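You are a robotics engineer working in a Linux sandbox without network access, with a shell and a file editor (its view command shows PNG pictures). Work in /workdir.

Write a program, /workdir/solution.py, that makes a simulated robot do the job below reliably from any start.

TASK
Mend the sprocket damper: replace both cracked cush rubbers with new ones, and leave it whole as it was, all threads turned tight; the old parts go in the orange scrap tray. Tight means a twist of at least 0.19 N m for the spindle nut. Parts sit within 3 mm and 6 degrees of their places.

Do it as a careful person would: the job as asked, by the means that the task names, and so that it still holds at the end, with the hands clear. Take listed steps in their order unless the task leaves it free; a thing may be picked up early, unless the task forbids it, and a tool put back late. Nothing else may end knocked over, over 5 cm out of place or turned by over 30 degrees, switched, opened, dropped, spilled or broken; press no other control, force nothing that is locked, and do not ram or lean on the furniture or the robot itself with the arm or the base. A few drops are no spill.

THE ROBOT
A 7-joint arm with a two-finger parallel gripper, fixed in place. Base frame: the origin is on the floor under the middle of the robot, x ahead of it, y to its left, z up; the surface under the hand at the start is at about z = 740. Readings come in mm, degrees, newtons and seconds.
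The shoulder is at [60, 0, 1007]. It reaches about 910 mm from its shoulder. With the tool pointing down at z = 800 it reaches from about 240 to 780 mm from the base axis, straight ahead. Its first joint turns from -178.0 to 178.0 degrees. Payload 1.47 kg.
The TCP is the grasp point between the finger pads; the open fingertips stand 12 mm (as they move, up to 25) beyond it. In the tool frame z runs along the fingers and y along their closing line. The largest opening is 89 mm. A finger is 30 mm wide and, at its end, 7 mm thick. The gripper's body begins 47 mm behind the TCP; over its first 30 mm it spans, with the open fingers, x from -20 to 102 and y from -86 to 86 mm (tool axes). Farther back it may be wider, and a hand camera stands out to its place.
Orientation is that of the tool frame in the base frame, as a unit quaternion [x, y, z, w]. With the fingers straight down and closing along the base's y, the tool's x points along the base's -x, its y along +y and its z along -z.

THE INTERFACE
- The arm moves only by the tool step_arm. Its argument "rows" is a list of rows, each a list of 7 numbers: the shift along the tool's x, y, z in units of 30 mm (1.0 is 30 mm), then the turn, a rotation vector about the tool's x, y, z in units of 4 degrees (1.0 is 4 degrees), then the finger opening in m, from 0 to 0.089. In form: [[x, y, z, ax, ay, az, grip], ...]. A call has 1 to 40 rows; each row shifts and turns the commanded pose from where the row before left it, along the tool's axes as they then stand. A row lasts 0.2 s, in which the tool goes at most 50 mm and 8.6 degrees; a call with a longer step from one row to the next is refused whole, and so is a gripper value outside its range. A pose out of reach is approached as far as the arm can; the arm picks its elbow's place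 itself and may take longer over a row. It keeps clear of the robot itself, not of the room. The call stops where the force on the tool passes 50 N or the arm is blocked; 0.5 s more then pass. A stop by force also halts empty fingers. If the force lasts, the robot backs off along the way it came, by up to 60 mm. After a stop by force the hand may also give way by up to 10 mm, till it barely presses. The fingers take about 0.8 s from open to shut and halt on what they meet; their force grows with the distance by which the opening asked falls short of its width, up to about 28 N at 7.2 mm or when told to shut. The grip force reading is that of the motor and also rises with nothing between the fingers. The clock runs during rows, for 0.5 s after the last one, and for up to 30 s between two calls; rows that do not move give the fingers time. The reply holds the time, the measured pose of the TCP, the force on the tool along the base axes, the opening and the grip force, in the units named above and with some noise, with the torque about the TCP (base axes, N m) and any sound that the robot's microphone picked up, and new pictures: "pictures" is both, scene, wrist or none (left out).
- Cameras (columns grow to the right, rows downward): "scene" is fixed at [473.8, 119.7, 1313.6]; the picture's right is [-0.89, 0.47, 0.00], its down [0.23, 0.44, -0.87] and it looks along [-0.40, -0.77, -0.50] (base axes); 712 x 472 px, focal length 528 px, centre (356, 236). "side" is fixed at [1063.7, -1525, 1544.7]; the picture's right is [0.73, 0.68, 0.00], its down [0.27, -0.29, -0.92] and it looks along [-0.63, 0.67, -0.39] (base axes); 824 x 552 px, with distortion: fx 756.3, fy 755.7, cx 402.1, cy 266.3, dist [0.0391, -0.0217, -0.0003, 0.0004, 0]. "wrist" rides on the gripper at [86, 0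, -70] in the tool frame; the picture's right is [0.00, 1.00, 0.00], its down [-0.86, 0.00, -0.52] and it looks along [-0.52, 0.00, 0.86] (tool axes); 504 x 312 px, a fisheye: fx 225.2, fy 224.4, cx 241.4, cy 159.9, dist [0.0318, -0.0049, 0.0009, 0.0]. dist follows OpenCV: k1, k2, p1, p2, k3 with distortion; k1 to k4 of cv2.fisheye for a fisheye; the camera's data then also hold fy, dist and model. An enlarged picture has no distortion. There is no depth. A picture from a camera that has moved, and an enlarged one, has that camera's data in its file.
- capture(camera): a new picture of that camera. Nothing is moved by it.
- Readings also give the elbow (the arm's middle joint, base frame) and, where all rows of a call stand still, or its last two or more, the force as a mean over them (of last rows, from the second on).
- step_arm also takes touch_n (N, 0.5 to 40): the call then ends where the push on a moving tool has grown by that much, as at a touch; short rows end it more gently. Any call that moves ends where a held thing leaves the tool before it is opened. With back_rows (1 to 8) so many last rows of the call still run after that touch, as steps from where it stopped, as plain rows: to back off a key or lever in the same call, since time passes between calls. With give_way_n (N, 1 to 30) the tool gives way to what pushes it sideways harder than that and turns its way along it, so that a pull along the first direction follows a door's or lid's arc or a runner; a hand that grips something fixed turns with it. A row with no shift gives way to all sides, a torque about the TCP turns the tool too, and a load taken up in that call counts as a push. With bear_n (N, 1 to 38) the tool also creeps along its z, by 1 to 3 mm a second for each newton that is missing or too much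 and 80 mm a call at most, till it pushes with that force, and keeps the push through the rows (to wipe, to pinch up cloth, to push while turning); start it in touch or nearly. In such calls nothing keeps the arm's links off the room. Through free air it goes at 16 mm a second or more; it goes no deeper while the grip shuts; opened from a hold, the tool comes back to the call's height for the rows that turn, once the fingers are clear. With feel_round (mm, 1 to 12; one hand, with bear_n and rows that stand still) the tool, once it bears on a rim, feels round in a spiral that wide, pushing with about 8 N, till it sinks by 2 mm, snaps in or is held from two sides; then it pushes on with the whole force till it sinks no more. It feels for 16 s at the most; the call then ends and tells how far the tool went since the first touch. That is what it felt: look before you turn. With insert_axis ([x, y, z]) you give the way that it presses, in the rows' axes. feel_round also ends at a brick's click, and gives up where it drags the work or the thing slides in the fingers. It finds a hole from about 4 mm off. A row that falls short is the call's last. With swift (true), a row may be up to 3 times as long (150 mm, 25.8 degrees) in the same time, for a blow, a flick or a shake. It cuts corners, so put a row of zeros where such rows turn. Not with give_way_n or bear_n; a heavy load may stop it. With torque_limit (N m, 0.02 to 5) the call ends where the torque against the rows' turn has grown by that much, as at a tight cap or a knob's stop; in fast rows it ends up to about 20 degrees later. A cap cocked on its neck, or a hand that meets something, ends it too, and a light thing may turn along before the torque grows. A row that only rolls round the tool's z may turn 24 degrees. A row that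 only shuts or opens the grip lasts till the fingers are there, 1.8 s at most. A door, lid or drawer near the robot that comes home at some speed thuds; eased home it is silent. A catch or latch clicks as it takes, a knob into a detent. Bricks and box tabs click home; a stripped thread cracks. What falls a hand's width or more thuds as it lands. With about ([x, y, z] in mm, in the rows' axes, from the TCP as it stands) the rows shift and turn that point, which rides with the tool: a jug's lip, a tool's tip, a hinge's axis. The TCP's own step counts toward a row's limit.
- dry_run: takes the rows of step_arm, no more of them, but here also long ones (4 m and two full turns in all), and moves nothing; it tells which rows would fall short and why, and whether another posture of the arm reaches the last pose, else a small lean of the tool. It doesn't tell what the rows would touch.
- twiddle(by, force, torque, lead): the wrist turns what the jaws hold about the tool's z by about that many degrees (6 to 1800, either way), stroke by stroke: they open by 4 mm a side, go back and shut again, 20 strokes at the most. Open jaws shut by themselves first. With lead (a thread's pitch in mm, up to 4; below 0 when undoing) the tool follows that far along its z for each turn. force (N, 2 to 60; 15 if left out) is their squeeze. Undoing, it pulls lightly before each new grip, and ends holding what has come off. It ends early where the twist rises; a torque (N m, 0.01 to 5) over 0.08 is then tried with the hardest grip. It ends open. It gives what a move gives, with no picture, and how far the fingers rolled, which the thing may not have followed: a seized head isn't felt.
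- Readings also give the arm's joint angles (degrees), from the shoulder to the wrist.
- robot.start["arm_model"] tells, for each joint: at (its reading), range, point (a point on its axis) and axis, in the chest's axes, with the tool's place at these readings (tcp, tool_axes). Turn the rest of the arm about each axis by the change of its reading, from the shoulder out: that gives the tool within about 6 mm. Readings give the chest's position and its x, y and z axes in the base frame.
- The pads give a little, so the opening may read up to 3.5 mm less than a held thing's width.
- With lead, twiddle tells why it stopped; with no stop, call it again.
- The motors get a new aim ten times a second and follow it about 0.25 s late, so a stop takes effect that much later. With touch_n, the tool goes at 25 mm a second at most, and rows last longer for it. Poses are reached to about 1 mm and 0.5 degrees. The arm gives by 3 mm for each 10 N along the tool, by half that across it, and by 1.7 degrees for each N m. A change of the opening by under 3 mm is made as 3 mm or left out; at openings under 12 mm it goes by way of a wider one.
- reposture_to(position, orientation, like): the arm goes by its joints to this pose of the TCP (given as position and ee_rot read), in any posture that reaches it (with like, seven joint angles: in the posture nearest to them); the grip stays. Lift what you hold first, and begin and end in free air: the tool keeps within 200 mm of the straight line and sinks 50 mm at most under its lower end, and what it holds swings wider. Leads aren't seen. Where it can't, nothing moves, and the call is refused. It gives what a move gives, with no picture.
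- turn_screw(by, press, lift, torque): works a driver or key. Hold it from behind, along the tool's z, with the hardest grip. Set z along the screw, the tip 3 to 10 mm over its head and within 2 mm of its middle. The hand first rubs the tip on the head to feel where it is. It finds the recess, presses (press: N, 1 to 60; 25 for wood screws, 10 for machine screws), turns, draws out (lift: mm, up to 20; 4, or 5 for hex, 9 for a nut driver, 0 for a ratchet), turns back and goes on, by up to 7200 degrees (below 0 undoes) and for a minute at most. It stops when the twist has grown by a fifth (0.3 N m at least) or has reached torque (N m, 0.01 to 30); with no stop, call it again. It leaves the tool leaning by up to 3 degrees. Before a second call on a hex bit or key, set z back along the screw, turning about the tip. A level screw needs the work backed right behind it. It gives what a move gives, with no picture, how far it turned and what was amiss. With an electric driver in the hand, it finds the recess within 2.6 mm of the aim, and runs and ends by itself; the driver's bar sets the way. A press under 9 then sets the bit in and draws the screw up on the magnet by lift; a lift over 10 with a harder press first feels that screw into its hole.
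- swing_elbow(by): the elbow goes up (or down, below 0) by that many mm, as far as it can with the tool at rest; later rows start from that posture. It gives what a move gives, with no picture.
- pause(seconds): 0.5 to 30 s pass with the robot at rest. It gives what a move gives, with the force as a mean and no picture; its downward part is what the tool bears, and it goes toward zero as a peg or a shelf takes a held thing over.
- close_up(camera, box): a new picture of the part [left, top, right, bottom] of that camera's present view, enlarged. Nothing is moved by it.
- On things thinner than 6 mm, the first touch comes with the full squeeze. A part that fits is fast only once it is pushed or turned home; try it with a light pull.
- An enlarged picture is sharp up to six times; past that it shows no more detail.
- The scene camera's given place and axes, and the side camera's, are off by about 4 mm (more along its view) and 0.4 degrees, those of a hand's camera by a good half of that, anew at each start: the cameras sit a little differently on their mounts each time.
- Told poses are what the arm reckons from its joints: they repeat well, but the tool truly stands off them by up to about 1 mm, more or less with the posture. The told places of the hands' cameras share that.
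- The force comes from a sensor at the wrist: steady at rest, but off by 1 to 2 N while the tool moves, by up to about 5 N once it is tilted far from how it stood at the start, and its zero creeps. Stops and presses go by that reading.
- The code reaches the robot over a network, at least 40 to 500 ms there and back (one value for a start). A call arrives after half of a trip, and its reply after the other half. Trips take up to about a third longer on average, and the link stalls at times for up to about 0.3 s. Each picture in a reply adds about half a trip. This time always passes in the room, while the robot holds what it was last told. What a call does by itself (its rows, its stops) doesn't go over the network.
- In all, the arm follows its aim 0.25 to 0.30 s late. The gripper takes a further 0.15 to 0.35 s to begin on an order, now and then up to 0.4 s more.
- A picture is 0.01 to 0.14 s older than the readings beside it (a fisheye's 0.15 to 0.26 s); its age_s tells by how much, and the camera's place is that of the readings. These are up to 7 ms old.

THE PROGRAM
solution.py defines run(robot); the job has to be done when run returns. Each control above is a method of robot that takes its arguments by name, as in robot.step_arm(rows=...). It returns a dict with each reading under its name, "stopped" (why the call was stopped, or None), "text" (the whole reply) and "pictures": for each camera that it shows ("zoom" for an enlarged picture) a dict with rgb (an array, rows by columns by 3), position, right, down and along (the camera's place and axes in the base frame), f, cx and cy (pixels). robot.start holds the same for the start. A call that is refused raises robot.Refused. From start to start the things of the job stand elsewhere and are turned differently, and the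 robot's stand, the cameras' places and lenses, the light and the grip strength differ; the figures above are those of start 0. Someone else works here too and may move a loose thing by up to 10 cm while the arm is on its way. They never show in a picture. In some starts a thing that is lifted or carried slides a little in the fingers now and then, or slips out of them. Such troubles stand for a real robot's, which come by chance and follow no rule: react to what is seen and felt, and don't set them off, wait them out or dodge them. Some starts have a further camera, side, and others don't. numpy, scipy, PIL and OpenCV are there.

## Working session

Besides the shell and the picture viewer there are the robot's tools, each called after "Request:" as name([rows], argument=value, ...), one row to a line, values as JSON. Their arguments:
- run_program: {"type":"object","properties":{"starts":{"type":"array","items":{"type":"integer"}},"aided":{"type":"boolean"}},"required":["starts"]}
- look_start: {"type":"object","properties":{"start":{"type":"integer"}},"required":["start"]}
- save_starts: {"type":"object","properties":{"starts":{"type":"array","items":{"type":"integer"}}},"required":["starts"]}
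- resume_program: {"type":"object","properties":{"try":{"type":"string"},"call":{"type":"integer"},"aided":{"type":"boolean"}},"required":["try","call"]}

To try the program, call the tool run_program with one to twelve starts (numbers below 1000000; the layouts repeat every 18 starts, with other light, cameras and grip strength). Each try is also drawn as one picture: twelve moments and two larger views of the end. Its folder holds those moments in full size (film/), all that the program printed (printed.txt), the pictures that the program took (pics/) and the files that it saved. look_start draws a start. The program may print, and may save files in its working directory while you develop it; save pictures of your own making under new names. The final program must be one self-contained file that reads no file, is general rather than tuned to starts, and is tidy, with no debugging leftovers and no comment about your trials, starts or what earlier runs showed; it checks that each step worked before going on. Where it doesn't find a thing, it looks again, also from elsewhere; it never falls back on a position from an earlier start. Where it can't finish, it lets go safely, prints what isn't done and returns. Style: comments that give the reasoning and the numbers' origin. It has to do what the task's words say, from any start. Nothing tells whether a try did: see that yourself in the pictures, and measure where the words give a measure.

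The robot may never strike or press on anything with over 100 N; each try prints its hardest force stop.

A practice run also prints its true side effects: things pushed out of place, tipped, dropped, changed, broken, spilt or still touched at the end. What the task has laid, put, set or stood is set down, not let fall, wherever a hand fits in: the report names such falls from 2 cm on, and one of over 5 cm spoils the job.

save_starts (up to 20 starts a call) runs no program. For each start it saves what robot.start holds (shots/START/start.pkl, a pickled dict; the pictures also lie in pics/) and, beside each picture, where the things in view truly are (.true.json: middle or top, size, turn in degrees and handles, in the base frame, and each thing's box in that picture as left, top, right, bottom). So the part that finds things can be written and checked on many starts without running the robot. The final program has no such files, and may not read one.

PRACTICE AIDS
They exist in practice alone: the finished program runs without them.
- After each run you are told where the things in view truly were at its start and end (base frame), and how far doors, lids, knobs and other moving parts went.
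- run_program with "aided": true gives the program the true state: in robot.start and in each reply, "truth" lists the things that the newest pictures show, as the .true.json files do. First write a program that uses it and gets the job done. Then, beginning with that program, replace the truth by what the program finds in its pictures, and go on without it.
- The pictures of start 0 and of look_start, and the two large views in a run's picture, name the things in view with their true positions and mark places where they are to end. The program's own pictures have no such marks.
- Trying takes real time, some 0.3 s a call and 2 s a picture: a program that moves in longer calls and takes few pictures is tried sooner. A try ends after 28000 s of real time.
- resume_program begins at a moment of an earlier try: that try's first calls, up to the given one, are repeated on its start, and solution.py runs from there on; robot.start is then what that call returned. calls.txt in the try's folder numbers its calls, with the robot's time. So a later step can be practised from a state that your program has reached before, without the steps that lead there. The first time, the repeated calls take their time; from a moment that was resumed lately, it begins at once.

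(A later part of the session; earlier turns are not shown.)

```bash
cd /workdir; cat src/g_job.py; cat dev/spy.py dev/build.sh dev/lib.py
```

```text
NOMINAL_BENCH = 740
TRAVEL = 188
LOOK = 75
STRADDLE = 21


class Part:
    def __init__(self, name, kind, pose, place, worn=False):
        self.name, self.kind, self.pose, self.place, self.worn = name, kind, np.array(pose, float), place, worn
        self.seat = self.pose.copy() if place == 'hub' else None


class Job:
    def __init__(self, robot):
        self.robot = robot
        self.arm = Arm(robot)
        self.eye = Eye(robot, self.arm)
        self.z = NOMINAL_BENCH
        self.parts = []
        self.blocked = []
        self.offset, self.tilt, self.twist = 25 * UP, LEVEL, 0.0

    # ---- moving the hand by the part that it holds or is about to take

    def plan_grip(self, kind):
        self.offset, self.tilt = (finger_reach(kind.width) + kind.tips) * UP, LEVEL

    def tool_pose(self, point, heading):
        lean = attitude(heading) @ self.tilt
        for _ in range(2):
            lean = reaching_lean(point - attitude(heading, lean) @ self.offset, lean)
        return point - attitude(heading, lean) @ self.offset, heading, lean

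    def foot(self):
        return self.arm.position + self.arm.rotation @ self.offset

    def hand_to(self, point, heading=None, **options):
        if heading is None:
            heading = heading_and_lean(self.arm.aim_rotation)[0]
        return self.arm.move(*self.tool_pose(point, heading), **options)

    def hand_up(self, height=TRAVEL, step=20):
        self.arm.rise(self.arm.position[2] + self.z + height - self.foot()[2], step)

    def travel(self, point, heading):
        if norm((point - self.foot())[:2]) > 12 or abs(self.arm.turn_to(point, heading)) > 12:
            self.hand_up()
            self.hand_to(at(point, max(point[2], self.z + TRAVEL)), heading, step=25)
        self.hand_to(point, heading, step=20, rest=1)

    def others(self, part):
        return [p for p in self.parts if p is not part and p.place in ('hub', 'bench', 'tray')]

    def best_heading(self, part, point, headings=None):
        if headings is None:
            headings = np.arange(0, 360, 5.0)
        on_axis = norm(point[:2] - self.hub) < 15
        hand = hand_points(part.kind.opening)
        options = []
        for heading in headings:
            if not self.arm.can_head(point, heading):
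                continue
            position, _, lean = self.tool_pose(point, heading)
            points = position + hand @ attitude(heading, lean).T
            room = 20 if on_axis else self.bench.clearance(points, self.tray, self.others(part)).min()
            askew = abs(lean[:2] @ unit(heading))
            roll = abs(self.arm.roll_at(point, heading))
            options.append((min(room, 20) - 3 * askew - 0.01 * abs(self.arm.turn_to(point, heading))
                            - 0.1 * max(roll - 145, 0), heading, room))
        _, heading, room = max(options)
        self.room = room
        return heading

    def grip_headings(self, part):
        flats = part.kind.flats
        return part.pose[3] + 90 + np.arange(0, 360, flats) if flats else None

    # ---- finding things

    def find_hub(self):
        guesses = [g for picture in self.robot.start['pictures'].values() for g in hub_guesses(View(picture), self.z)]
        high = self.z + 320
        self.arm.rise(high)
        for stand in (None, 0, -45, 45, -90, 90):
            if stand is not None:
                self.arm.move(at(SHOULDER[:2] + 480 * unit(stand), high + 60), stand, rest=1)
                guesses = hub_guesses(self.eye.wide(), self.z)
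            for pose, score in sorted(guesses, key=lambda g: -g[1])[:2]:
                if score < 0.28:
                    break
                self.arm.move(at(pose, high), azimuth(pose) - np.copysign(135, self.arm.roll), rest=1)
                view = self.eye.close(pose[:3], 120)
                pose, score = search(view, CARRIER.rims, pose[:2], pose[2], 60, 1, CARRIER.yaws)
                if score > 0.45:
                    return fit([view], DISC_RIMS, pose)
        raise GiveUp('the damper was not found')

    def touch_down(self, xy, expected, margin=6):
        reach = finger_reach(self.arm.opening)
        self.arm.move(at(xy, expected + reach + margin), step=5, touch=3)
        if not self.arm.move(at(xy, expected + reach - margin), step=1.5, touch=2):
            return -np.inf
        return self.arm.position[2] - reach

    def survey(self):
        arm, eye = self.arm, self.eye
        carrier = self.find_hub()
        xy = carrier[:2]
        arm.opening = 0
        arm.move(at(xy, self.z + TIP_HEIGHT + 50), step=20)
        tip = self.touch_down(xy, self.z + TIP_HEIGHT, 8)
        arm.rise(self.z + 240)
        if abs(tip - TIP_HEIGHT - self.z) > 15:
            raise GiveUp('the spindle is not where it was seen')
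        self.z = carrier[2] = tip - TIP_HEIGHT
        carrier[2] += CARRIER.seat
        arm.opening = 89
        wide, whole, top = [], [], []
        for roll in np.copysign(1, arm.roll) * np.array([135, 45, -45, -135]):
            arm.move(at(xy, self.z + 270), azimuth(xy) - roll, rest=2)
            wide.append(eye.wide().picture)
            whole.append(eye.close(at(xy, self.z + 30), 115).picture)
            top.append(eye.close(at(xy, self.z + 160), 35).picture)

        def best(pictures, model, z, yaws):
            return max((search(View(p), model, xy, z, 10, 0.7, yaws) for p in pictures), key=lambda s: s[1])[0]

        (plate, carrier, nut, tip), misfit = eye.calibrate([
            (PLATE_RIMS, best(whole, PLATE_RIMS, self.z, np.arange(0, 90, 1.5)), whole),
            (DISC_RIMS, carrier, whole),
            (NUT.rims, best(top, NUT.rims, self.z + NUT.seat, NUT.yaws), top),
            (TIP_RIM, [*xy, tip, 0], top)])
        self.misfit = misfit
        self.hub = (2 * nut[:2] + tip[:2] + carrier[:2]) / 4
        self.stack = [Part(name, kind, [*self.hub, self.z + kind.seat, yaw], 'hub') for name, kind, yaw in (
            ('nut', NUT, nut[3]), ('washer', WASHER, 0), ('spacer', SPACER, 0), ('carrier', CARRIER, carrier[3]))]
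        views = [View(picture, eye.mount) for picture in wide]
        self.bench = Bench(views, plate)
        self.tray = max((tray_in(view, self.hub, self.z, 420) for view in views), key=lambda s: s[1])[0]
        self.parts = list(self.stack)
        self.spares = []
        found = [s for view in views for s in sightings(view, RUBBER.rims, self.hub, self.z, 400, 1.5, count=12)
                 if s[1] > 0.45 and self.looks_right(view, Part('', RUBBER, s[0], 'bench'), s[0])]
        for pose, _ in sorted(found, key=lambda s: -s[1]):
            if len(self.spares) < 2 and all(norm((pose - p.pose)[:2]) > 25 for p in self.spares):
                self.spares.append(Part('new rubber', RUBBER, pose, 'bench'))
        self.parts += self.spares
        self.bench.outline(self.tray, self.spares)

    def looks_right(self, view, part, pose):
        kind = part.kind
        around = ring_colours(view, pose, [kind.radius + 8, kind.radius + 14], 0)
        bare = self.bench.is_bare(around)
        if abs(pose[2] - self.z) < 3 and bare.mean() < 0.25:
            return False
        if kind is RUBBER and not part.worn and bare.any():
            top = ring_colours(view, pose, [9, 11, 13], kind.height)
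            return np.median(top) < 0.75 * np.median(around[bare]) and not self.bench.is_bare(top).mean() > 0.6
        return True

    def sight(self, part, centre, z, half, view=None):
        kind = part.kind
        view = view or self.eye.close(at(centre, z + kind.height / 2), half + kind.radius + 10)
        step = 0.5 if half <= 30 and kind is not CARRIER else 1.0
        for pose, score in sightings(view, kind.rims, centre, z, half, step, kind.yaws):
            self.score = score
            if score < 0.45:
                break
            taken = any(norm((pose - p.pose)[:2]) < 15 and abs(pose[2] - p.pose[2]) < 3 for p in self.others(part))
            if not taken and self.looks_right(view, part, pose):
                pose = fit([view], DISC_RIMS if kind is CARRIER else kind.rims, pose)
                if kind.period:
                    pose[3] = part.pose[3] + wrap(pose[3] - part.pose[3], kind.period)
                return pose
        return None

    def hunt(self, part):
        near = part.pose[:2]
        self.arm.opening = 89
        for turn in (0, 120, -120):
            heading = azimuth(near) + turn
            self.travel(at(near, self.z + 220), heading)
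            if part.seat is not None and norm(near - part.seat[:2]) < 30:
                pose = self.sight(part, part.seat[:2], part.seat[2], 3)
                if pose is not None:
                    part.pose, part.place = pose, 'hub'
                    return
            for spot in [(0, 0), (-110, 0), (0, 130), (0, -130), (-130, 130), (-130, -130)]:
                pose = self.sight(part, near + turned(spot, heading), self.z, 80)
                if pose is not None:
                    part.pose, part.place = pose, 'bench'
                    return
        raise GiveUp(f'the {part.name} was not found')

    def inspect_rubbers(self):
        carrier = self.stack[-1]
        cups = [np.array([*(self.hub + CUP_RING * unit(carrier.seat[3] + a)), self.z + RUBBER.seat, 0]) for a in FIFTHS]
        self.arm.opening = 89
        self.plan_grip(NUT)
        views = []
        for roll in np.copysign(1, self.arm.roll) * np.array([120, 0, -120]):
            self.travel(at(self.hub, self.z + 215), azimuth(self.hub) - roll)
            views.append(self.eye.close(at(self.hub, self.z + 85), 75))
        tops = np.array([[np.percentile(ring_colours(view, cup, [8.5, 10, 11.5], 26).mean(1), [3, 50]) for cup in cups]
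                         for view in views])
        self.tops = tops
        pale = np.median(tops[..., 1], 0)
        order = np.argsort(-pale)
        if pale[order[1]] < 1.25 * pale[order[2]]:
            raise GiveUp('the cracked rubbers cannot be told from the sound ones')
        rubbers = [Part('cracked rubber' if k in order[:2] else 'sound rubber', RUBBER, cup, 'hub', k in order[:2])
                   for k, cup in enumerate(cups)]
        self.parts += rubbers
        return [rubber for rubber in rubbers if rubber.worn]

    # ---- taking hold

    def close_on(self, part):
        kind = part.kind
        self.arm.jaws(0)
        if abs(self.arm.gap - kind.width) > 3:
            gap = self.arm.gap
            self.arm.jaws(kind.opening)
            raise Trouble(f'the fingers shut to {gap} mm, not on the {part.name}')
        self.arm.holding = True
        self.offset = self.arm.rotation.T @ (part.pose[:3] - self.arm.position)
        self.tilt = attitude(self.arm.heading).T @ heading_and_lean(self.arm.aim_rotation)[1]
        self.twist = part.pose[3] - self.arm.heading
        part.place = 'hand'

    def reach_round(self, part, heading):
        kind = part.kind
        point = part.pose[:3]
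        top = kind.height if part.place != 'hub' or kind is RUBBER else max(kind.height, 12)
        self.arm.settle(*self.tool_pose(point + (top - kind.tips + 6) * UP, heading), step=15)
        if kind is WASHER and part.place != 'hub':
            if self.hand_to(point - 6 * UP, step=2, touch=2) and self.foot()[2] < point[2] + 0.5:
                return
            raise Trouble('the fingers did not come down beside the washer')
        if self.hand_to(point - (kind is WASHER) * UP, step=4, touch=4, rest=1):
            raise Trouble(f'the fingers met something at the {part.name}')

    def take_off(self, part):
        self.plan_grip(part.kind)
        heading = self.best_heading(part, part.pose[:3], self.grip_headings(part))
        self.arm.opening = part.kind.opening
        self.travel(part.pose[:3] + 45 * UP, heading)
        self.reach_round(part, heading)
        self.close_on(part)
        if part.kind is NUT:
            self.unscrew(part)
        self.hand_up(self.foot()[2] - self.z + 30, step=3)
        self.hand_up(step=10)

    def unscrew(self, nut):
        self.arm.holding = False
        for _ in range(6):
            self.arm.twiddle(by=-720, lead=-1.5, torque=0.6)
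            if self.arm.stopped:
                break
        if not self.arm.holding:
            raise Trouble(f'the nut did not come off: {self.arm.stopped}')
        self.twist = 30

    def pick_up(self, part):
        self.plan_grip(part.kind)
        for _ in range(5):
            headings = self.grip_headings(part)
            if part.kind is CARRIER:
                headings = [h for h in headings if abs(self.arm.roll_at(self.hub, h + part.seat[3] - part.pose[3])) < 150]
            heading = self.best_heading(part, part.pose[:3], headings)
            self.arm.opening = part.kind.opening
            self.travel(part.pose[:3] + LOOK * UP, heading)
            pose = self.sight(part, part.pose[:2], part.pose[2], 20)
            if pose is None:
                self.hunt(part)
                if part.place == 'hub':
                    return self.take_off(part)
                continue
            shift, part.pose = norm((pose - part.pose)[:2]), pose
            if shift < 8:
                break
        else:
            raise Trouble(f'the {part.name} is not seen in one place')
        if part.kind.flats:
            heading += wrap(part.pose[3] + 90 - heading, part.kind.flats)
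        self.reach_round(part, heading)
        self.close_on(part)
        self.hand_up(self.foot()[2] - self.z + 20, step=6)
        self.hand_up()

    # ---- putting down and fitting

    def let_go(self, part, place):
        part.pose = np.array([*self.foot(), self.arm.heading + self.twist])
        part.place = place
        self.arm.jaws(part.kind.opening)
        self.hand_up(part.pose[2] - self.z + part.kind.height - part.kind.tips + 8, step=6)

    def set_down(self, part, xy, floor, place):
        self.travel(at(xy, floor + 40), self.best_heading(part, at(xy, floor)))
        self.look_in_hand(part)
        force = 4 if part.kind is CARRIER else 2
        touched = (self.hand_to(at(xy, floor + 4), step=5, touch=force + 1)
                   or self.hand_to(at(xy, floor - 10), step=1.5, touch=force))
        if not touched or self.foot()[2] > floor + 9:
            self.blocked.append((xy, 30))
            raise Trouble(f'the {part.name} did not come to rest on a flat place')
        self.let_go(part, place)
        part.pose[2] = floor
        self.plan_grip(part.kind)
        self.hand_to(part.pose[:3] + LOOK * UP, step=20, rest=1)
        pose = self.sight(part, xy, floor, 20)
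        if pose is not None:
            part.pose = pose

    def look_in_hand(self, part):
        pass

    def park(self, part):
        loose = [p for p in self.others(part) if p.place == 'bench']
        taken = list(self.blocked)
        if part.kind is not CARRIER and self.stack[-1].place == 'hub':
            taken.append((self.bench.parking(CARRIER, self.tray, loose, taken), CARRIER.radius + 15))
        self.set_down(part, self.bench.parking(part.kind, self.tray, loose, taken), self.z, 'bench')

    def scrap(self, part):
        for _ in range(3):
            self.travel(at(self.tray, self.z + TRAVEL), azimuth(self.tray))
            tray, score = tray_in(self.eye.wide(), self.tray[:2], self.z, 250)
            self.score = score
            if score > 0.5:
                shift, self.tray = norm((tray - self.tray)[:2]), tray
                if shift < 15:
                    break
        spots = self.tray[:2] + turned([(x, y) for x in (-32, -26, 26, 32) for y in (-20, -10, 0, 10, 20)], self.tray[3])
        inside = [p.pose[:2] for p in self.others(part) if p.place == 'tray']

        def merit(spot):
            return (min([norm(spot - xy) for xy in inside] + [52]) - 0.3 * norm(spot - self.tray[:2])
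                    - 0.3 * max(norm(spot - SHOULDER[:2]) - 700, 0))

        self.set_down(part, max(spots, key=merit), self.z + TRAY_FLOOR, 'tray')

    def slip_on(self, part, mouth, depth):
        seat = part.seat
        headings = None
        if part.kind is CARRIER:
            heading = seat[3] - self.twist
            headings = [heading] if self.arm.can_head(seat, heading) else heading + FIFTHS
        heading = self.best_heading(part, seat[:3], headings)
        self.travel(at(seat, mouth + 15), heading)
        self.look_in_hand(part)
        for spiral in (3, 5):
            self.hand_to(at(seat, mouth + 3), step=3, touch=3)
            self.arm.settle(*self.tool_pose(at(seat, mouth + 3), heading))
            self.arm.feel_in(part.kind.push, spiral)
            if self.foot()[2] < depth:
                return
            self.hand_to(at(self.foot(), mouth + 15), step=5)
        raise Trouble(f'the {part.name} did not go on')

    def press_home(self, part, force):
        kind = part.kind
        top = part.seat[2] + kind.height
        self.arm.jaws(0 if kind is RUBBER else STRADDLE)
        self.plan_grip(kind)
        felt = self.touch_down(part.seat[:2], top, 4)
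        self.felt = [felt - top]
        if felt > -np.inf:
            self.arm.press(force)
            felt = self.touch_down(part.seat[:2], top, 3)
        self.felt.append(felt - top)
        self.hand_up()
        if abs(felt - top) > 1.5:
            raise Trouble(f'the {part.name} is not home')
        part.pose = part.seat.copy()

    def fit_rubber(self, part):
        if norm(self.tilt) > 3:
            self.park(part)
            self.pick_up(part)
        self.slip_on(part, part.seat[2] + 11, part.seat[2] + 7)
        self.let_go(part, 'hub')
        self.press_home(part, 37)

    def fit_ring(self, part):
        mouth = self.z + TIP_HEIGHT - (22 if part.kind is CARRIER else 0)
        self.slip_on(part, mouth, part.seat[2] + 6)
        self.let_go(part, 'hub')
        self.press_home(part, 20 if part.kind is CARRIER else 5)

    def fit_nut(self, nut):
        tip = self.z + TIP_HEIGHT
        self.slip_on(nut, tip, tip - 7)
        self.arm.holding = False
        nut.place = 'hub'
        for _ in range(5):
            self.arm.twiddle(by=720, lead=1.5, torque=0.35)
            if self.arm.stopped:
                break
        self.arm.jaws(NUT.opening)
        self.hand_up()

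    def carry(self, part, deliver):
        for _ in range(6):
            try:
                if part.place == 'lost':
                    self.hunt(part)
                if part.place == 'hub':
                    self.take_off(part)
                elif part.place != 'hand':
                    self.pick_up(part)
                return deliver(part)
            except Trouble as trouble:
                print(f'{part.name}: {trouble}')
                if part.place == 'hand' and not self.arm.holding:
                    part.place, part.pose = 'lost', np.array([*self.foot(), self.arm.heading + self.twist])
                    self.arm.jaws(part.kind.opening)
                self.hand_up(step=10)
        raise GiveUp(f'the {part.name} could not be brought to its place')

    def mend(self):
        self.survey()
        for part in self.stack:
            self.carry(part, self.park)
        cracked = self.inspect_rubbers()
        for part in cracked:
            self.carry(part, self.scrap)
        for part, old in zip(self.spares, cracked):
            part.seat = old.seat
            self.carry(part, self.fit_rubber)
        for part in self.stack[:0:-1]:
            self.carry(part, self.fit_ring)
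        self.carry(self.stack[0], self.fit_nut)


def run(robot):
    try:
        Job(robot).mend()
    except (GiveUp, Trouble) as trouble:
        print(f'Not done: {trouble}')

# ---------------- dev logging ----------------
import pickle, traceback, functools
np.set_printoptions(precision=1, suppress=True, linewidth=200)
_LOG = open('log.txt', 'w'); _DATA = []
def L(*a): print(*a, file=_LOG, flush=True)
class Spy:
    def __init__(s, robot): s.r = robot; s.start = robot.start; s.truth = robot.start.get('truth', []); s.t = 0; s.n = 0; s.Refused = robot.Refused
    def __getattr__(s, name):
        def call(**kw):
            r = getattr(s.r, name)(**kw); s.n += 1
            if 'truth' in r: s.truth = r['truth']
            if 't' in r:
                s.t = r['t']; s.last = r
                opts = {k: v for k, v in kw.items() if k != 'rows'}
                extra = ' | '.join(x for x in r['text'].split('\n') if not x.startswith('stopped') and x.split(':')[0] not in ('t','position','ee_rot','ft_force','wrist_torque','finger_gap','gripper_force','joint angles','elbow','chest position','chest axes','stopped','mean force',"joints allow a turn about the tool's z of"))
                L('      #%d t%.0f' % (s.n, s.t), name[:4], len(kw.get('rows', [])), opts or '', r['position'], 'F', r['ft_force'], 'gap', r['finger_gap'], r['gripper_force'], 'q7', r['joint angles'][6], 'ez %d' % r['elbow'][2], (r['stopped'] or '').replace('stopped in ', '').replace('the force on the tool changed by as much as was asked; the commanded pose', 'TOUCH')[:60], extra.replace('stopped','')[:160])
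            return r
        return call
_NAMES = {'nut': 'spindle nut', 'washer': 'spindle washer', 'spacer': 'wheel spacer', 'carrier': 'sprocket carrier', 'new rubber': 'black cush', 'cracked rubber': 'cracked cush'}
def _true(job, name, near):
    T = [t for t in job.robot.truth if _NAMES.get(name, name) in t['name'] and 'centre' in t]
    return min(T, key=lambda t: norm(np.array(t['centre']) - near)) if T else None
def _wrap(name, after=None):
    f = getattr(Job, name)
    @functools.wraps(f)
    def g(self, *a, **k):
        if name not in ('best_heading', 'sight', 'look_in_hand'): L('>', name, *[x.name for x in a if isinstance(x, Part)], '#%d t%.0f' % (self.robot.n, self.robot.t))
        r = f(self, *a, **k)
        if after: after(self, r, *a)
        return r
    setattr(Job, name, g)
def _survey(j, r):
    t = _true(j, 'carrier', at(j.hub, 840))
    L('  SURVEY z %.1f' % j.z, 'mount', j.eye.mount.round(2), 'misfit %.2f' % j.misfit, 'hub', j.hub, t and j.hub - t['centre'][:2], 'tray', j.tray, 'spares', [p.pose[:2] for p in j.spares])
def _sight(j, r, part, centre, z, half, *a):
    t = _true(j, part.name, at(centre if r is None else r, z))
    L('  SIGHT', part.name, 'half', half, 'score %.2f' % j.score, 'none' if r is None else r, 'true', t and (t['centre'], t['yaw'], t['tilt']), 'err', t and r is not None and (r[:2] - t['centre'][:2]))
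_close = Eye.close
def _cl(self, *a):
    self.lastview = v = _close(self, *a); return v
Eye.close = _cl
def _sight2(j, r, part, centre, z, half, *a):
    _sight(j, r, part, centre, z, half)
    _DATA.append(dict(tag='sight', name=part.name, centre=np.array(centre), z=z, half=half, pic=j.eye.lastview.picture, mount=j.eye.mount, truth=j.robot.truth, found=r, tint=j.bench.tint, n=j.robot.n))
def _inhand(j, r, part):
    k = part.kind; mid = j.arm.position + j.arm.rotation @ (j.offset - k.height / 2 * UP)
    v = j.eye.close(mid, k.radius + 12); t = _true(j, part.name, mid)
    if t:
        d = j.arm.rotation.T @ (np.array(t['centre']) - mid)
        L('  INHAND', part.name, 'd', d, 'tilt', t['tilt'], 'dyaw %.0f' % wrap(t['yaw'] + 90 * (k is CARRIER) - j.arm.heading - j.twist, k.period or 1), 'BIG' if norm(d) > 2.8 + 2 * (k is CARRIER) or t['tilt'] > 3 else '')
    _DATA.append(dict(tag='hand', name=part.name, pic=v.picture, mount=j.eye.mount, truth=t, position=j.arm.position, rotation=j.arm.rotation, offset=j.offset, tilt=j.tilt, twist=j.twist, n=j.robot.n))
for _n in 'take_off pick_up park scrap fit_rubber fit_ring fit_nut hunt'.split(): _wrap(_n)
_wrap('survey', _survey); _wrap('sight', _sight2); _wrap('look_in_hand', _inhand)
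_wrap('best_heading', lambda j, r, *a: L('  HEAD %.0f room %.0f' % (r, j.room), a[1]))
_wrap('inspect_rubbers', lambda j, r: L('  RUBBERS', np.median(j.tops, 0).T.round(0).tolist(), [(p.pose[:2], _true(j, 'cracked rubber', p.pose[:3])['centre']) for p in r] if j.robot.truth else ''))
_wrap('press_home', lambda j, r, *a: L('  FELT', a[0].name, np.array(j.felt)))
_run = run
_print = print
def print(*a, **k):
    if 'file' not in k: L('!!', *a)
    _print(*a, **k)
def run(robot):
    try: _run(Spy(robot))
    except Exception: L(traceback.format_exc()); _print(traceback.format_exc()[-600:])
    finally:
        for d in _DATA: d['pic'] = {**d['pic'], 'rgb': cv2.imencode('.jpg', d['pic']['rgb'], [cv2.IMWRITE_JPEG_QUALITY, 97])[1]}
        pickle.dump(_DATA, open('data.pkl', 'wb'))
cd /workdir; if [ "$1" = final ]; then cat src/*.py > solution.py; else cat src/*.py dev/spy.py > solution.py; fi; python -m py_compile solution.py && wc -l solution.py
import glob,pickle,sys,time,json,os
for _f in sorted(glob.glob('/workdir/src/*.py')): exec(compile(open(_f).read(),_f,'exec'))
np.set_printoptions(precision=2,suppress=True,linewidth=170)
def tr(r,name): return [t for t in r['truth'] if name in t['name']]
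def save(im,f='/workdir/pics/m.png'): cv2.imwrite(f,np.clip(im,0,255).astype(np.uint8)[...,::-1])
def tile(ims,cols):
    H=max(i.shape[0] for i in ims); W=max(i.shape[1] for i in ims)
    ims=[np.pad(i,((0,H-i.shape[0]),(0,W-i.shape[1]),(0,0))) for i in ims]
    ims+= [ims[0]*0]*(-len(ims)%cols)
    return np.vstack([np.hstack(ims[k:k+cols]) for k in range(0,len(ims),cols)])
SURV=[19,20,22,24,27,28,29,31,33,35]
def surv(s): return pickle.load(open(f'/workdir/runs/013_start{s}/survey.pkl','rb'))
```

```bash
cd /workdir; ls runs | tail -20; ls runs/019_start6 runs/019_start6/film; grep -E '^!!|BIG|FELT|RUBBERS|none|SURVEY|Trace|Error' runs/019_start*/log.txt | cut -c1-220
```

```text
013_start20
013_start22
013_start24
013_start27
013_start28
013_start29
013_start31
013_start33
013_start35
014_start0
015_start0
016_start0
017_start0
018_start0
019_start1
019_start2
019_start3
019_start4
019_start5
019_start6
runs/019_start6:
calls.txt
data.pkl
film
film.png
log.txt
pics
printed.txt
solution.py

runs/019_start6/film:
00_0s.png
01_19s.png
02_84s.png
03_228s.png
04_269s.png
05_301s.png
06_352s.png
07_393s.png
08_462s.png
09_542s.png
10_603s.png
11_703s.png
runs/019_start1/log.txt:  SURVEY z 739.5 mount [ 1.2  0.1 -5.4  0.2  0.   0. ] misfit 0.13 hub [ 479.7 -434.8] [-0.3  0.2] tray [ 259.1 -464.   739.5    0.9] spares [array([ 463.2, -287.8]), array([ 277.2, -344.8])]
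runs/019_start1/log.txt:  RUBBERS [[47.0, 46.0, 36.0, 36.0, 57.0], [50.0, 120.0, 40.0, 46.0, 125.0]] [(array([ 453.9, -399.1]), [454.0, -399.0, 819.0]), (array([ 521.4, -448.5]), [522.0, -449.0, 819.0])]
runs/019_start1/log.txt:  INHAND cracked rubber d [-1.3  0.1 -0.1] tilt 4 dyaw -0 BIG
runs/019_start1/log.txt:  INHAND cracked rubber d [ 0.6  0.3 -0. ] tilt 4 dyaw 0 BIG
runs/019_start1/log.txt:  FELT new rubber [-0.1  0.1]
runs/019_start1/log.txt:  FELT new rubber [1.3 0.2]
runs/019_start1/log.txt:  FELT carrier [0.  0.1]
runs/019_start1/log.txt:  FELT spacer [-0.1 -0.1]
runs/019_start1/log.txt:  FELT washer [0.1 0. ]
runs/019_start2/log.txt:  SURVEY z 740.5 mount [ 1.3  2.1  2.4 -0.  -0.1 -0.1] misfit 0.11 hub [463.6 294.8] [0.6 1.8] tray [557.7 127.1 740.5 132.1] spares [array([408.1, 132.8]), array([420.1,  56.3])]
runs/019_start2/log.txt:  RUBBERS [[31.0, 35.0, 37.0, 36.0, 32.0], [36.0, 100.0, 40.0, 106.0, 39.0]] [(array([443.8, 334.1]), [443.0, 333.0, 819.0]), (array([456.5, 251.4]), [456.0, 250.0, 819.0])]
runs/019_start2/log.txt:  FELT new rubber [ 0.1 -0.1]
runs/019_start2/log.txt:!! new rubber: the fingers shut to 0.0 mm, not on the new rubber
runs/019_start2/log.txt:  SIGHT new rubber half 20 score 0.08 none true ([480.0, 20.0, 753.0], 72.0, 0) err False
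runs/019_start2/log.txt:  FELT new rubber [-0.1  0. ]
runs/019_start2/log.txt:  FELT carrier [0.  0.2]
runs/019_start2/log.txt:  FELT spacer [0.1 0. ]
runs/019_start2/log.txt:  FELT washer [0.1 0.1]
runs/019_start3/log.txt:  SURVEY z 740.2 mount [1.3 2.5 1.9 0.2 0.1 0. ] misfit 0.10 hub [ 492.2 -328.8] [0.2 0.2] tray [ 349.2 -185.5  740.2  137.5] spares [array([ 493.7, -159.3]), array([411.2, -64.8])]
runs/019_start3/log.txt:!! nut: it slipped out of the fingers
runs/019_start3/log.txt:  RUBBERS [[51.0, 49.0, 44.0, 40.0, 48.0], [56.0, 142.0, 49.0, 49.0, 137.0]] [(array([ 499. , -285.3]), [498.0, -285.0, 819.0]), (array([ 512.2, -367.9]), [511.0, -368.0, 819.0])]
runs/019_start3/log.txt:  INHAND cracked rubber d [0.6 0.2 0.4] tilt 6 dyaw -0 BIG
runs/019_start3/log.txt:  FELT new rubber [2.  0.2]
runs/019_start3/log.txt:  FELT new rubber [0.1 0.1]
runs/019_start3/log.txt:  INHAND carrier d [0.2 0.7 6.1] tilt 0 dyaw 0 BIG
runs/019_start3/log.txt:  FELT carrier [0.4 0.2]
runs/019_start3/log.txt:!! spacer: it slipped out of the fingers
runs/019_start3/log.txt:  INHAND spacer d [-0.3  0.3  0.3] tilt 180 dyaw -0 BIG
runs/019_start3/log.txt:  FELT spacer [0.  0.1]
runs/019_start3/log.txt:  FELT washer [0.1 0. ]
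runs/019_start4/log.txt:  SURVEY z 740.1 mount [-2.1 -0.1  4.7  0.2 -0.1  0. ] misfit 0.10 hub [ 153.  -604.6] [1.  0.4] tray [  35.7 -743.8  740.1   33.4] spares [array([ -37.5, -547.6]), array([-123. , -628.6])]
runs/019_start4/log.txt:  RUBBERS [[51.0, 46.0, 52.0, 36.0, 35.0], [108.0, 48.0, 123.0, 41.0, 41.0]] [(array([ 192.2, -584.6]), [191.0, -585.0, 819.0]), (array([ 109.5, -597.8]), [109.0, -598.0, 819.0])]
runs/019_start4/log.txt:  INHAND cracked rubber d [0.4 0.8 0.8] tilt 12 dyaw 0 BIG
runs/019_start4/log.txt:  FELT new rubber [0.2 0.3]
runs/019_start4/log.txt:  FELT new rubber [3.6 0.4]
runs/019_start4/log.txt:  FELT carrier [0.4 0.3]
runs/019_start4/log.txt:  FELT spacer [0.3 0.2]
runs/019_start4/log.txt:  FELT washer [0.2 0. ]
runs/019_start5/log.txt:  SURVEY z 741.0 mount [-0.2  0.4  0.5  0.3  0.   0.1] misfit 0.14 hub [ 479.3 -435.6] [-0.7 -0.6] tray [ 274.9 -471.5  741.   167.8] spares [array([ 285.8, -315.6]), array([ 231.8, -327.6])]
runs/019_start5/log.txt:  INHAND nut d [ 0.6 -0.1  3.4] tilt 1 dyaw -0 BIG
runs/019_start5/log.txt:  RUBBERS [[41.0, 47.0, 31.0, 25.0, 45.0], [43.0, 108.0, 35.0, 34.0, 103.0]] [(array([ 453.5, -400. ]), [454.0, -399.0, 819.0]), (array([ 521.1, -449.3]), [522.0, -449.0, 819.0])]
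runs/019_start5/log.txt:  FELT new rubber [3.7 0.2]
runs/019_start5/log.txt:  FELT new rubber [0.8 0.5]
runs/019_start5/log.txt:  FELT carrier [0.3 0.3]
runs/019_start5/log.txt:  FELT spacer [0.2 0.1]
runs/019_start5/log.txt:  FELT washer [0.5 0.3]
runs/019_start6/log.txt:  SURVEY z 740.0 mount [ 1.   1.1  0.3  0.3  0.1 -0. ] misfit 0.10 hub [585.6 230.3] [0.6 0.3] tray [587.7  35.2 740.  101.3] spares [array([437.1, 263.3]), array([434.1,   8.3])]
runs/019_start6/log.txt:  RUBBERS [[38.0, 35.0, 47.0, 32.0, 38.0], [48.0, 122.0, 50.0, 121.0, 41.0]] [(array([599.2, 272.1]), [599.0, 272.0, 819.0]), (array([550. , 204.4]), [549.0, 204.0, 819.0])]
runs/019_start6/log.txt:  FELT new rubber [0.5 0.3]
runs/019_start6/log.txt:  FELT new rubber [0.4 0.1]
runs/019_start6/log.txt:!! carrier: it slipped out of the fingers
runs/019_start6/log.txt:  FELT carrier [0.3 0.1]
runs/019_start6/log.txt:  FELT spacer [0.1 0.1]
runs/019_start6/log.txt:!! washer: it slipped out of the fingers
runs/019_start6/log.txt:  SIGHT washer half 3 score 0.41 none true ([546.0, 214.0, 847.0], -36.0, 180) err False
runs/019_start6/log.txt:  SIGHT washer half 80 score 0.44 none true ([546.0, 214.0, 847.0], -36.0, 180) err False
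runs/019_start6/log.txt:  SIGHT washer half 80 score 0.42 none true ([546.0, 214.0, 847.0], -36.0, 180) err False
runs/019_start6/log.txt:  SIGHT washer half 80 score 0.44 none true ([546.0, 214.0, 847.0], -36.0, 180) err False
runs/019_start6/log.txt:  SIGHT washer half 80 score 0.42 none true ([546.0, 214.0, 847.0], -36.0, 180) err False
runs/019_start6/log.txt:  SIGHT washer half 80 score 0.37 none true ([546.0, 214.0, 847.0], -36.0, 180) err False
runs/019_start6/log.txt:  SIGHT washer half 80 score 0.45 none true ([546.0, 214.0, 847.0], -36.0, 180) err False
runs/019_start6/log.txt:  SIGHT washer half 3 score 0.42 none true ([546.0, 214.0, 847.0], -36.0, 180) err False
runs/019_start6/log.txt:  SIGHT washer half 80 score 0.38 none true ([546.0, 214.0, 847.0], -36.0, 180) err False
runs/019_start6/log.txt:  SIGHT washer half 80 score 0.38 none true ([546.0, 214.0, 847.0], -36.0, 180) err False
runs/019_start6/log.txt:  SIGHT washer half 80 score 0.36 none true ([546.0, 214.0, 847.0], -36.0, 180) err False
runs/019_start6/log.txt:  SIGHT washer half 80 score 0.40 none true ([546.0, 214.0, 847.0], -36.0, 180) err False
runs/019_start6/log.txt:  SIGHT washer half 80 score 0.41 none true ([546.0, 214.0, 847.0], -36.0, 180) err False
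runs/019_start6/log.txt:  SIGHT washer half 80 score 0.39 none true ([546.0, 214.0, 847.0], -36.0, 180) err False
runs/019_start6/log.txt:  SIGHT washer half 3 score 0.43 none true ([546.0, 214.0, 847.0], -36.0, 180) err False
runs/019_start6/log.txt:  SIGHT washer half 80 score 0.43 none true ([546.0, 214.0, 847.0], -36.0, 180) err False
runs/019_start6/log.txt:  SIGHT washer half 80 score 0.43 none true ([546.0, 214.0, 847.0], -36.0, 180) err False
runs/019_start6/log.txt:  SIGHT washer half 80 score 0.43 none true ([546.0, 214.0, 847.0], -36.0, 180) err False
runs/019_start6/log.txt:  SIGHT washer half 80 score 0.45 none true ([546.0, 214.0, 847.0], -36.0, 180) err False
runs/019_start6/log.txt:  SIGHT washer half 80 score 0.39 none true ([546.0, 214.0, 847.0], -36.0, 180) err False
runs/019_start6/log.txt:  SIGHT washer half 80 score 0.32 none true ([546.0, 214.0, 847.0], -36.0, 180) err False
runs/019_start6/log.txt:!! Not done: the washer was not found
```

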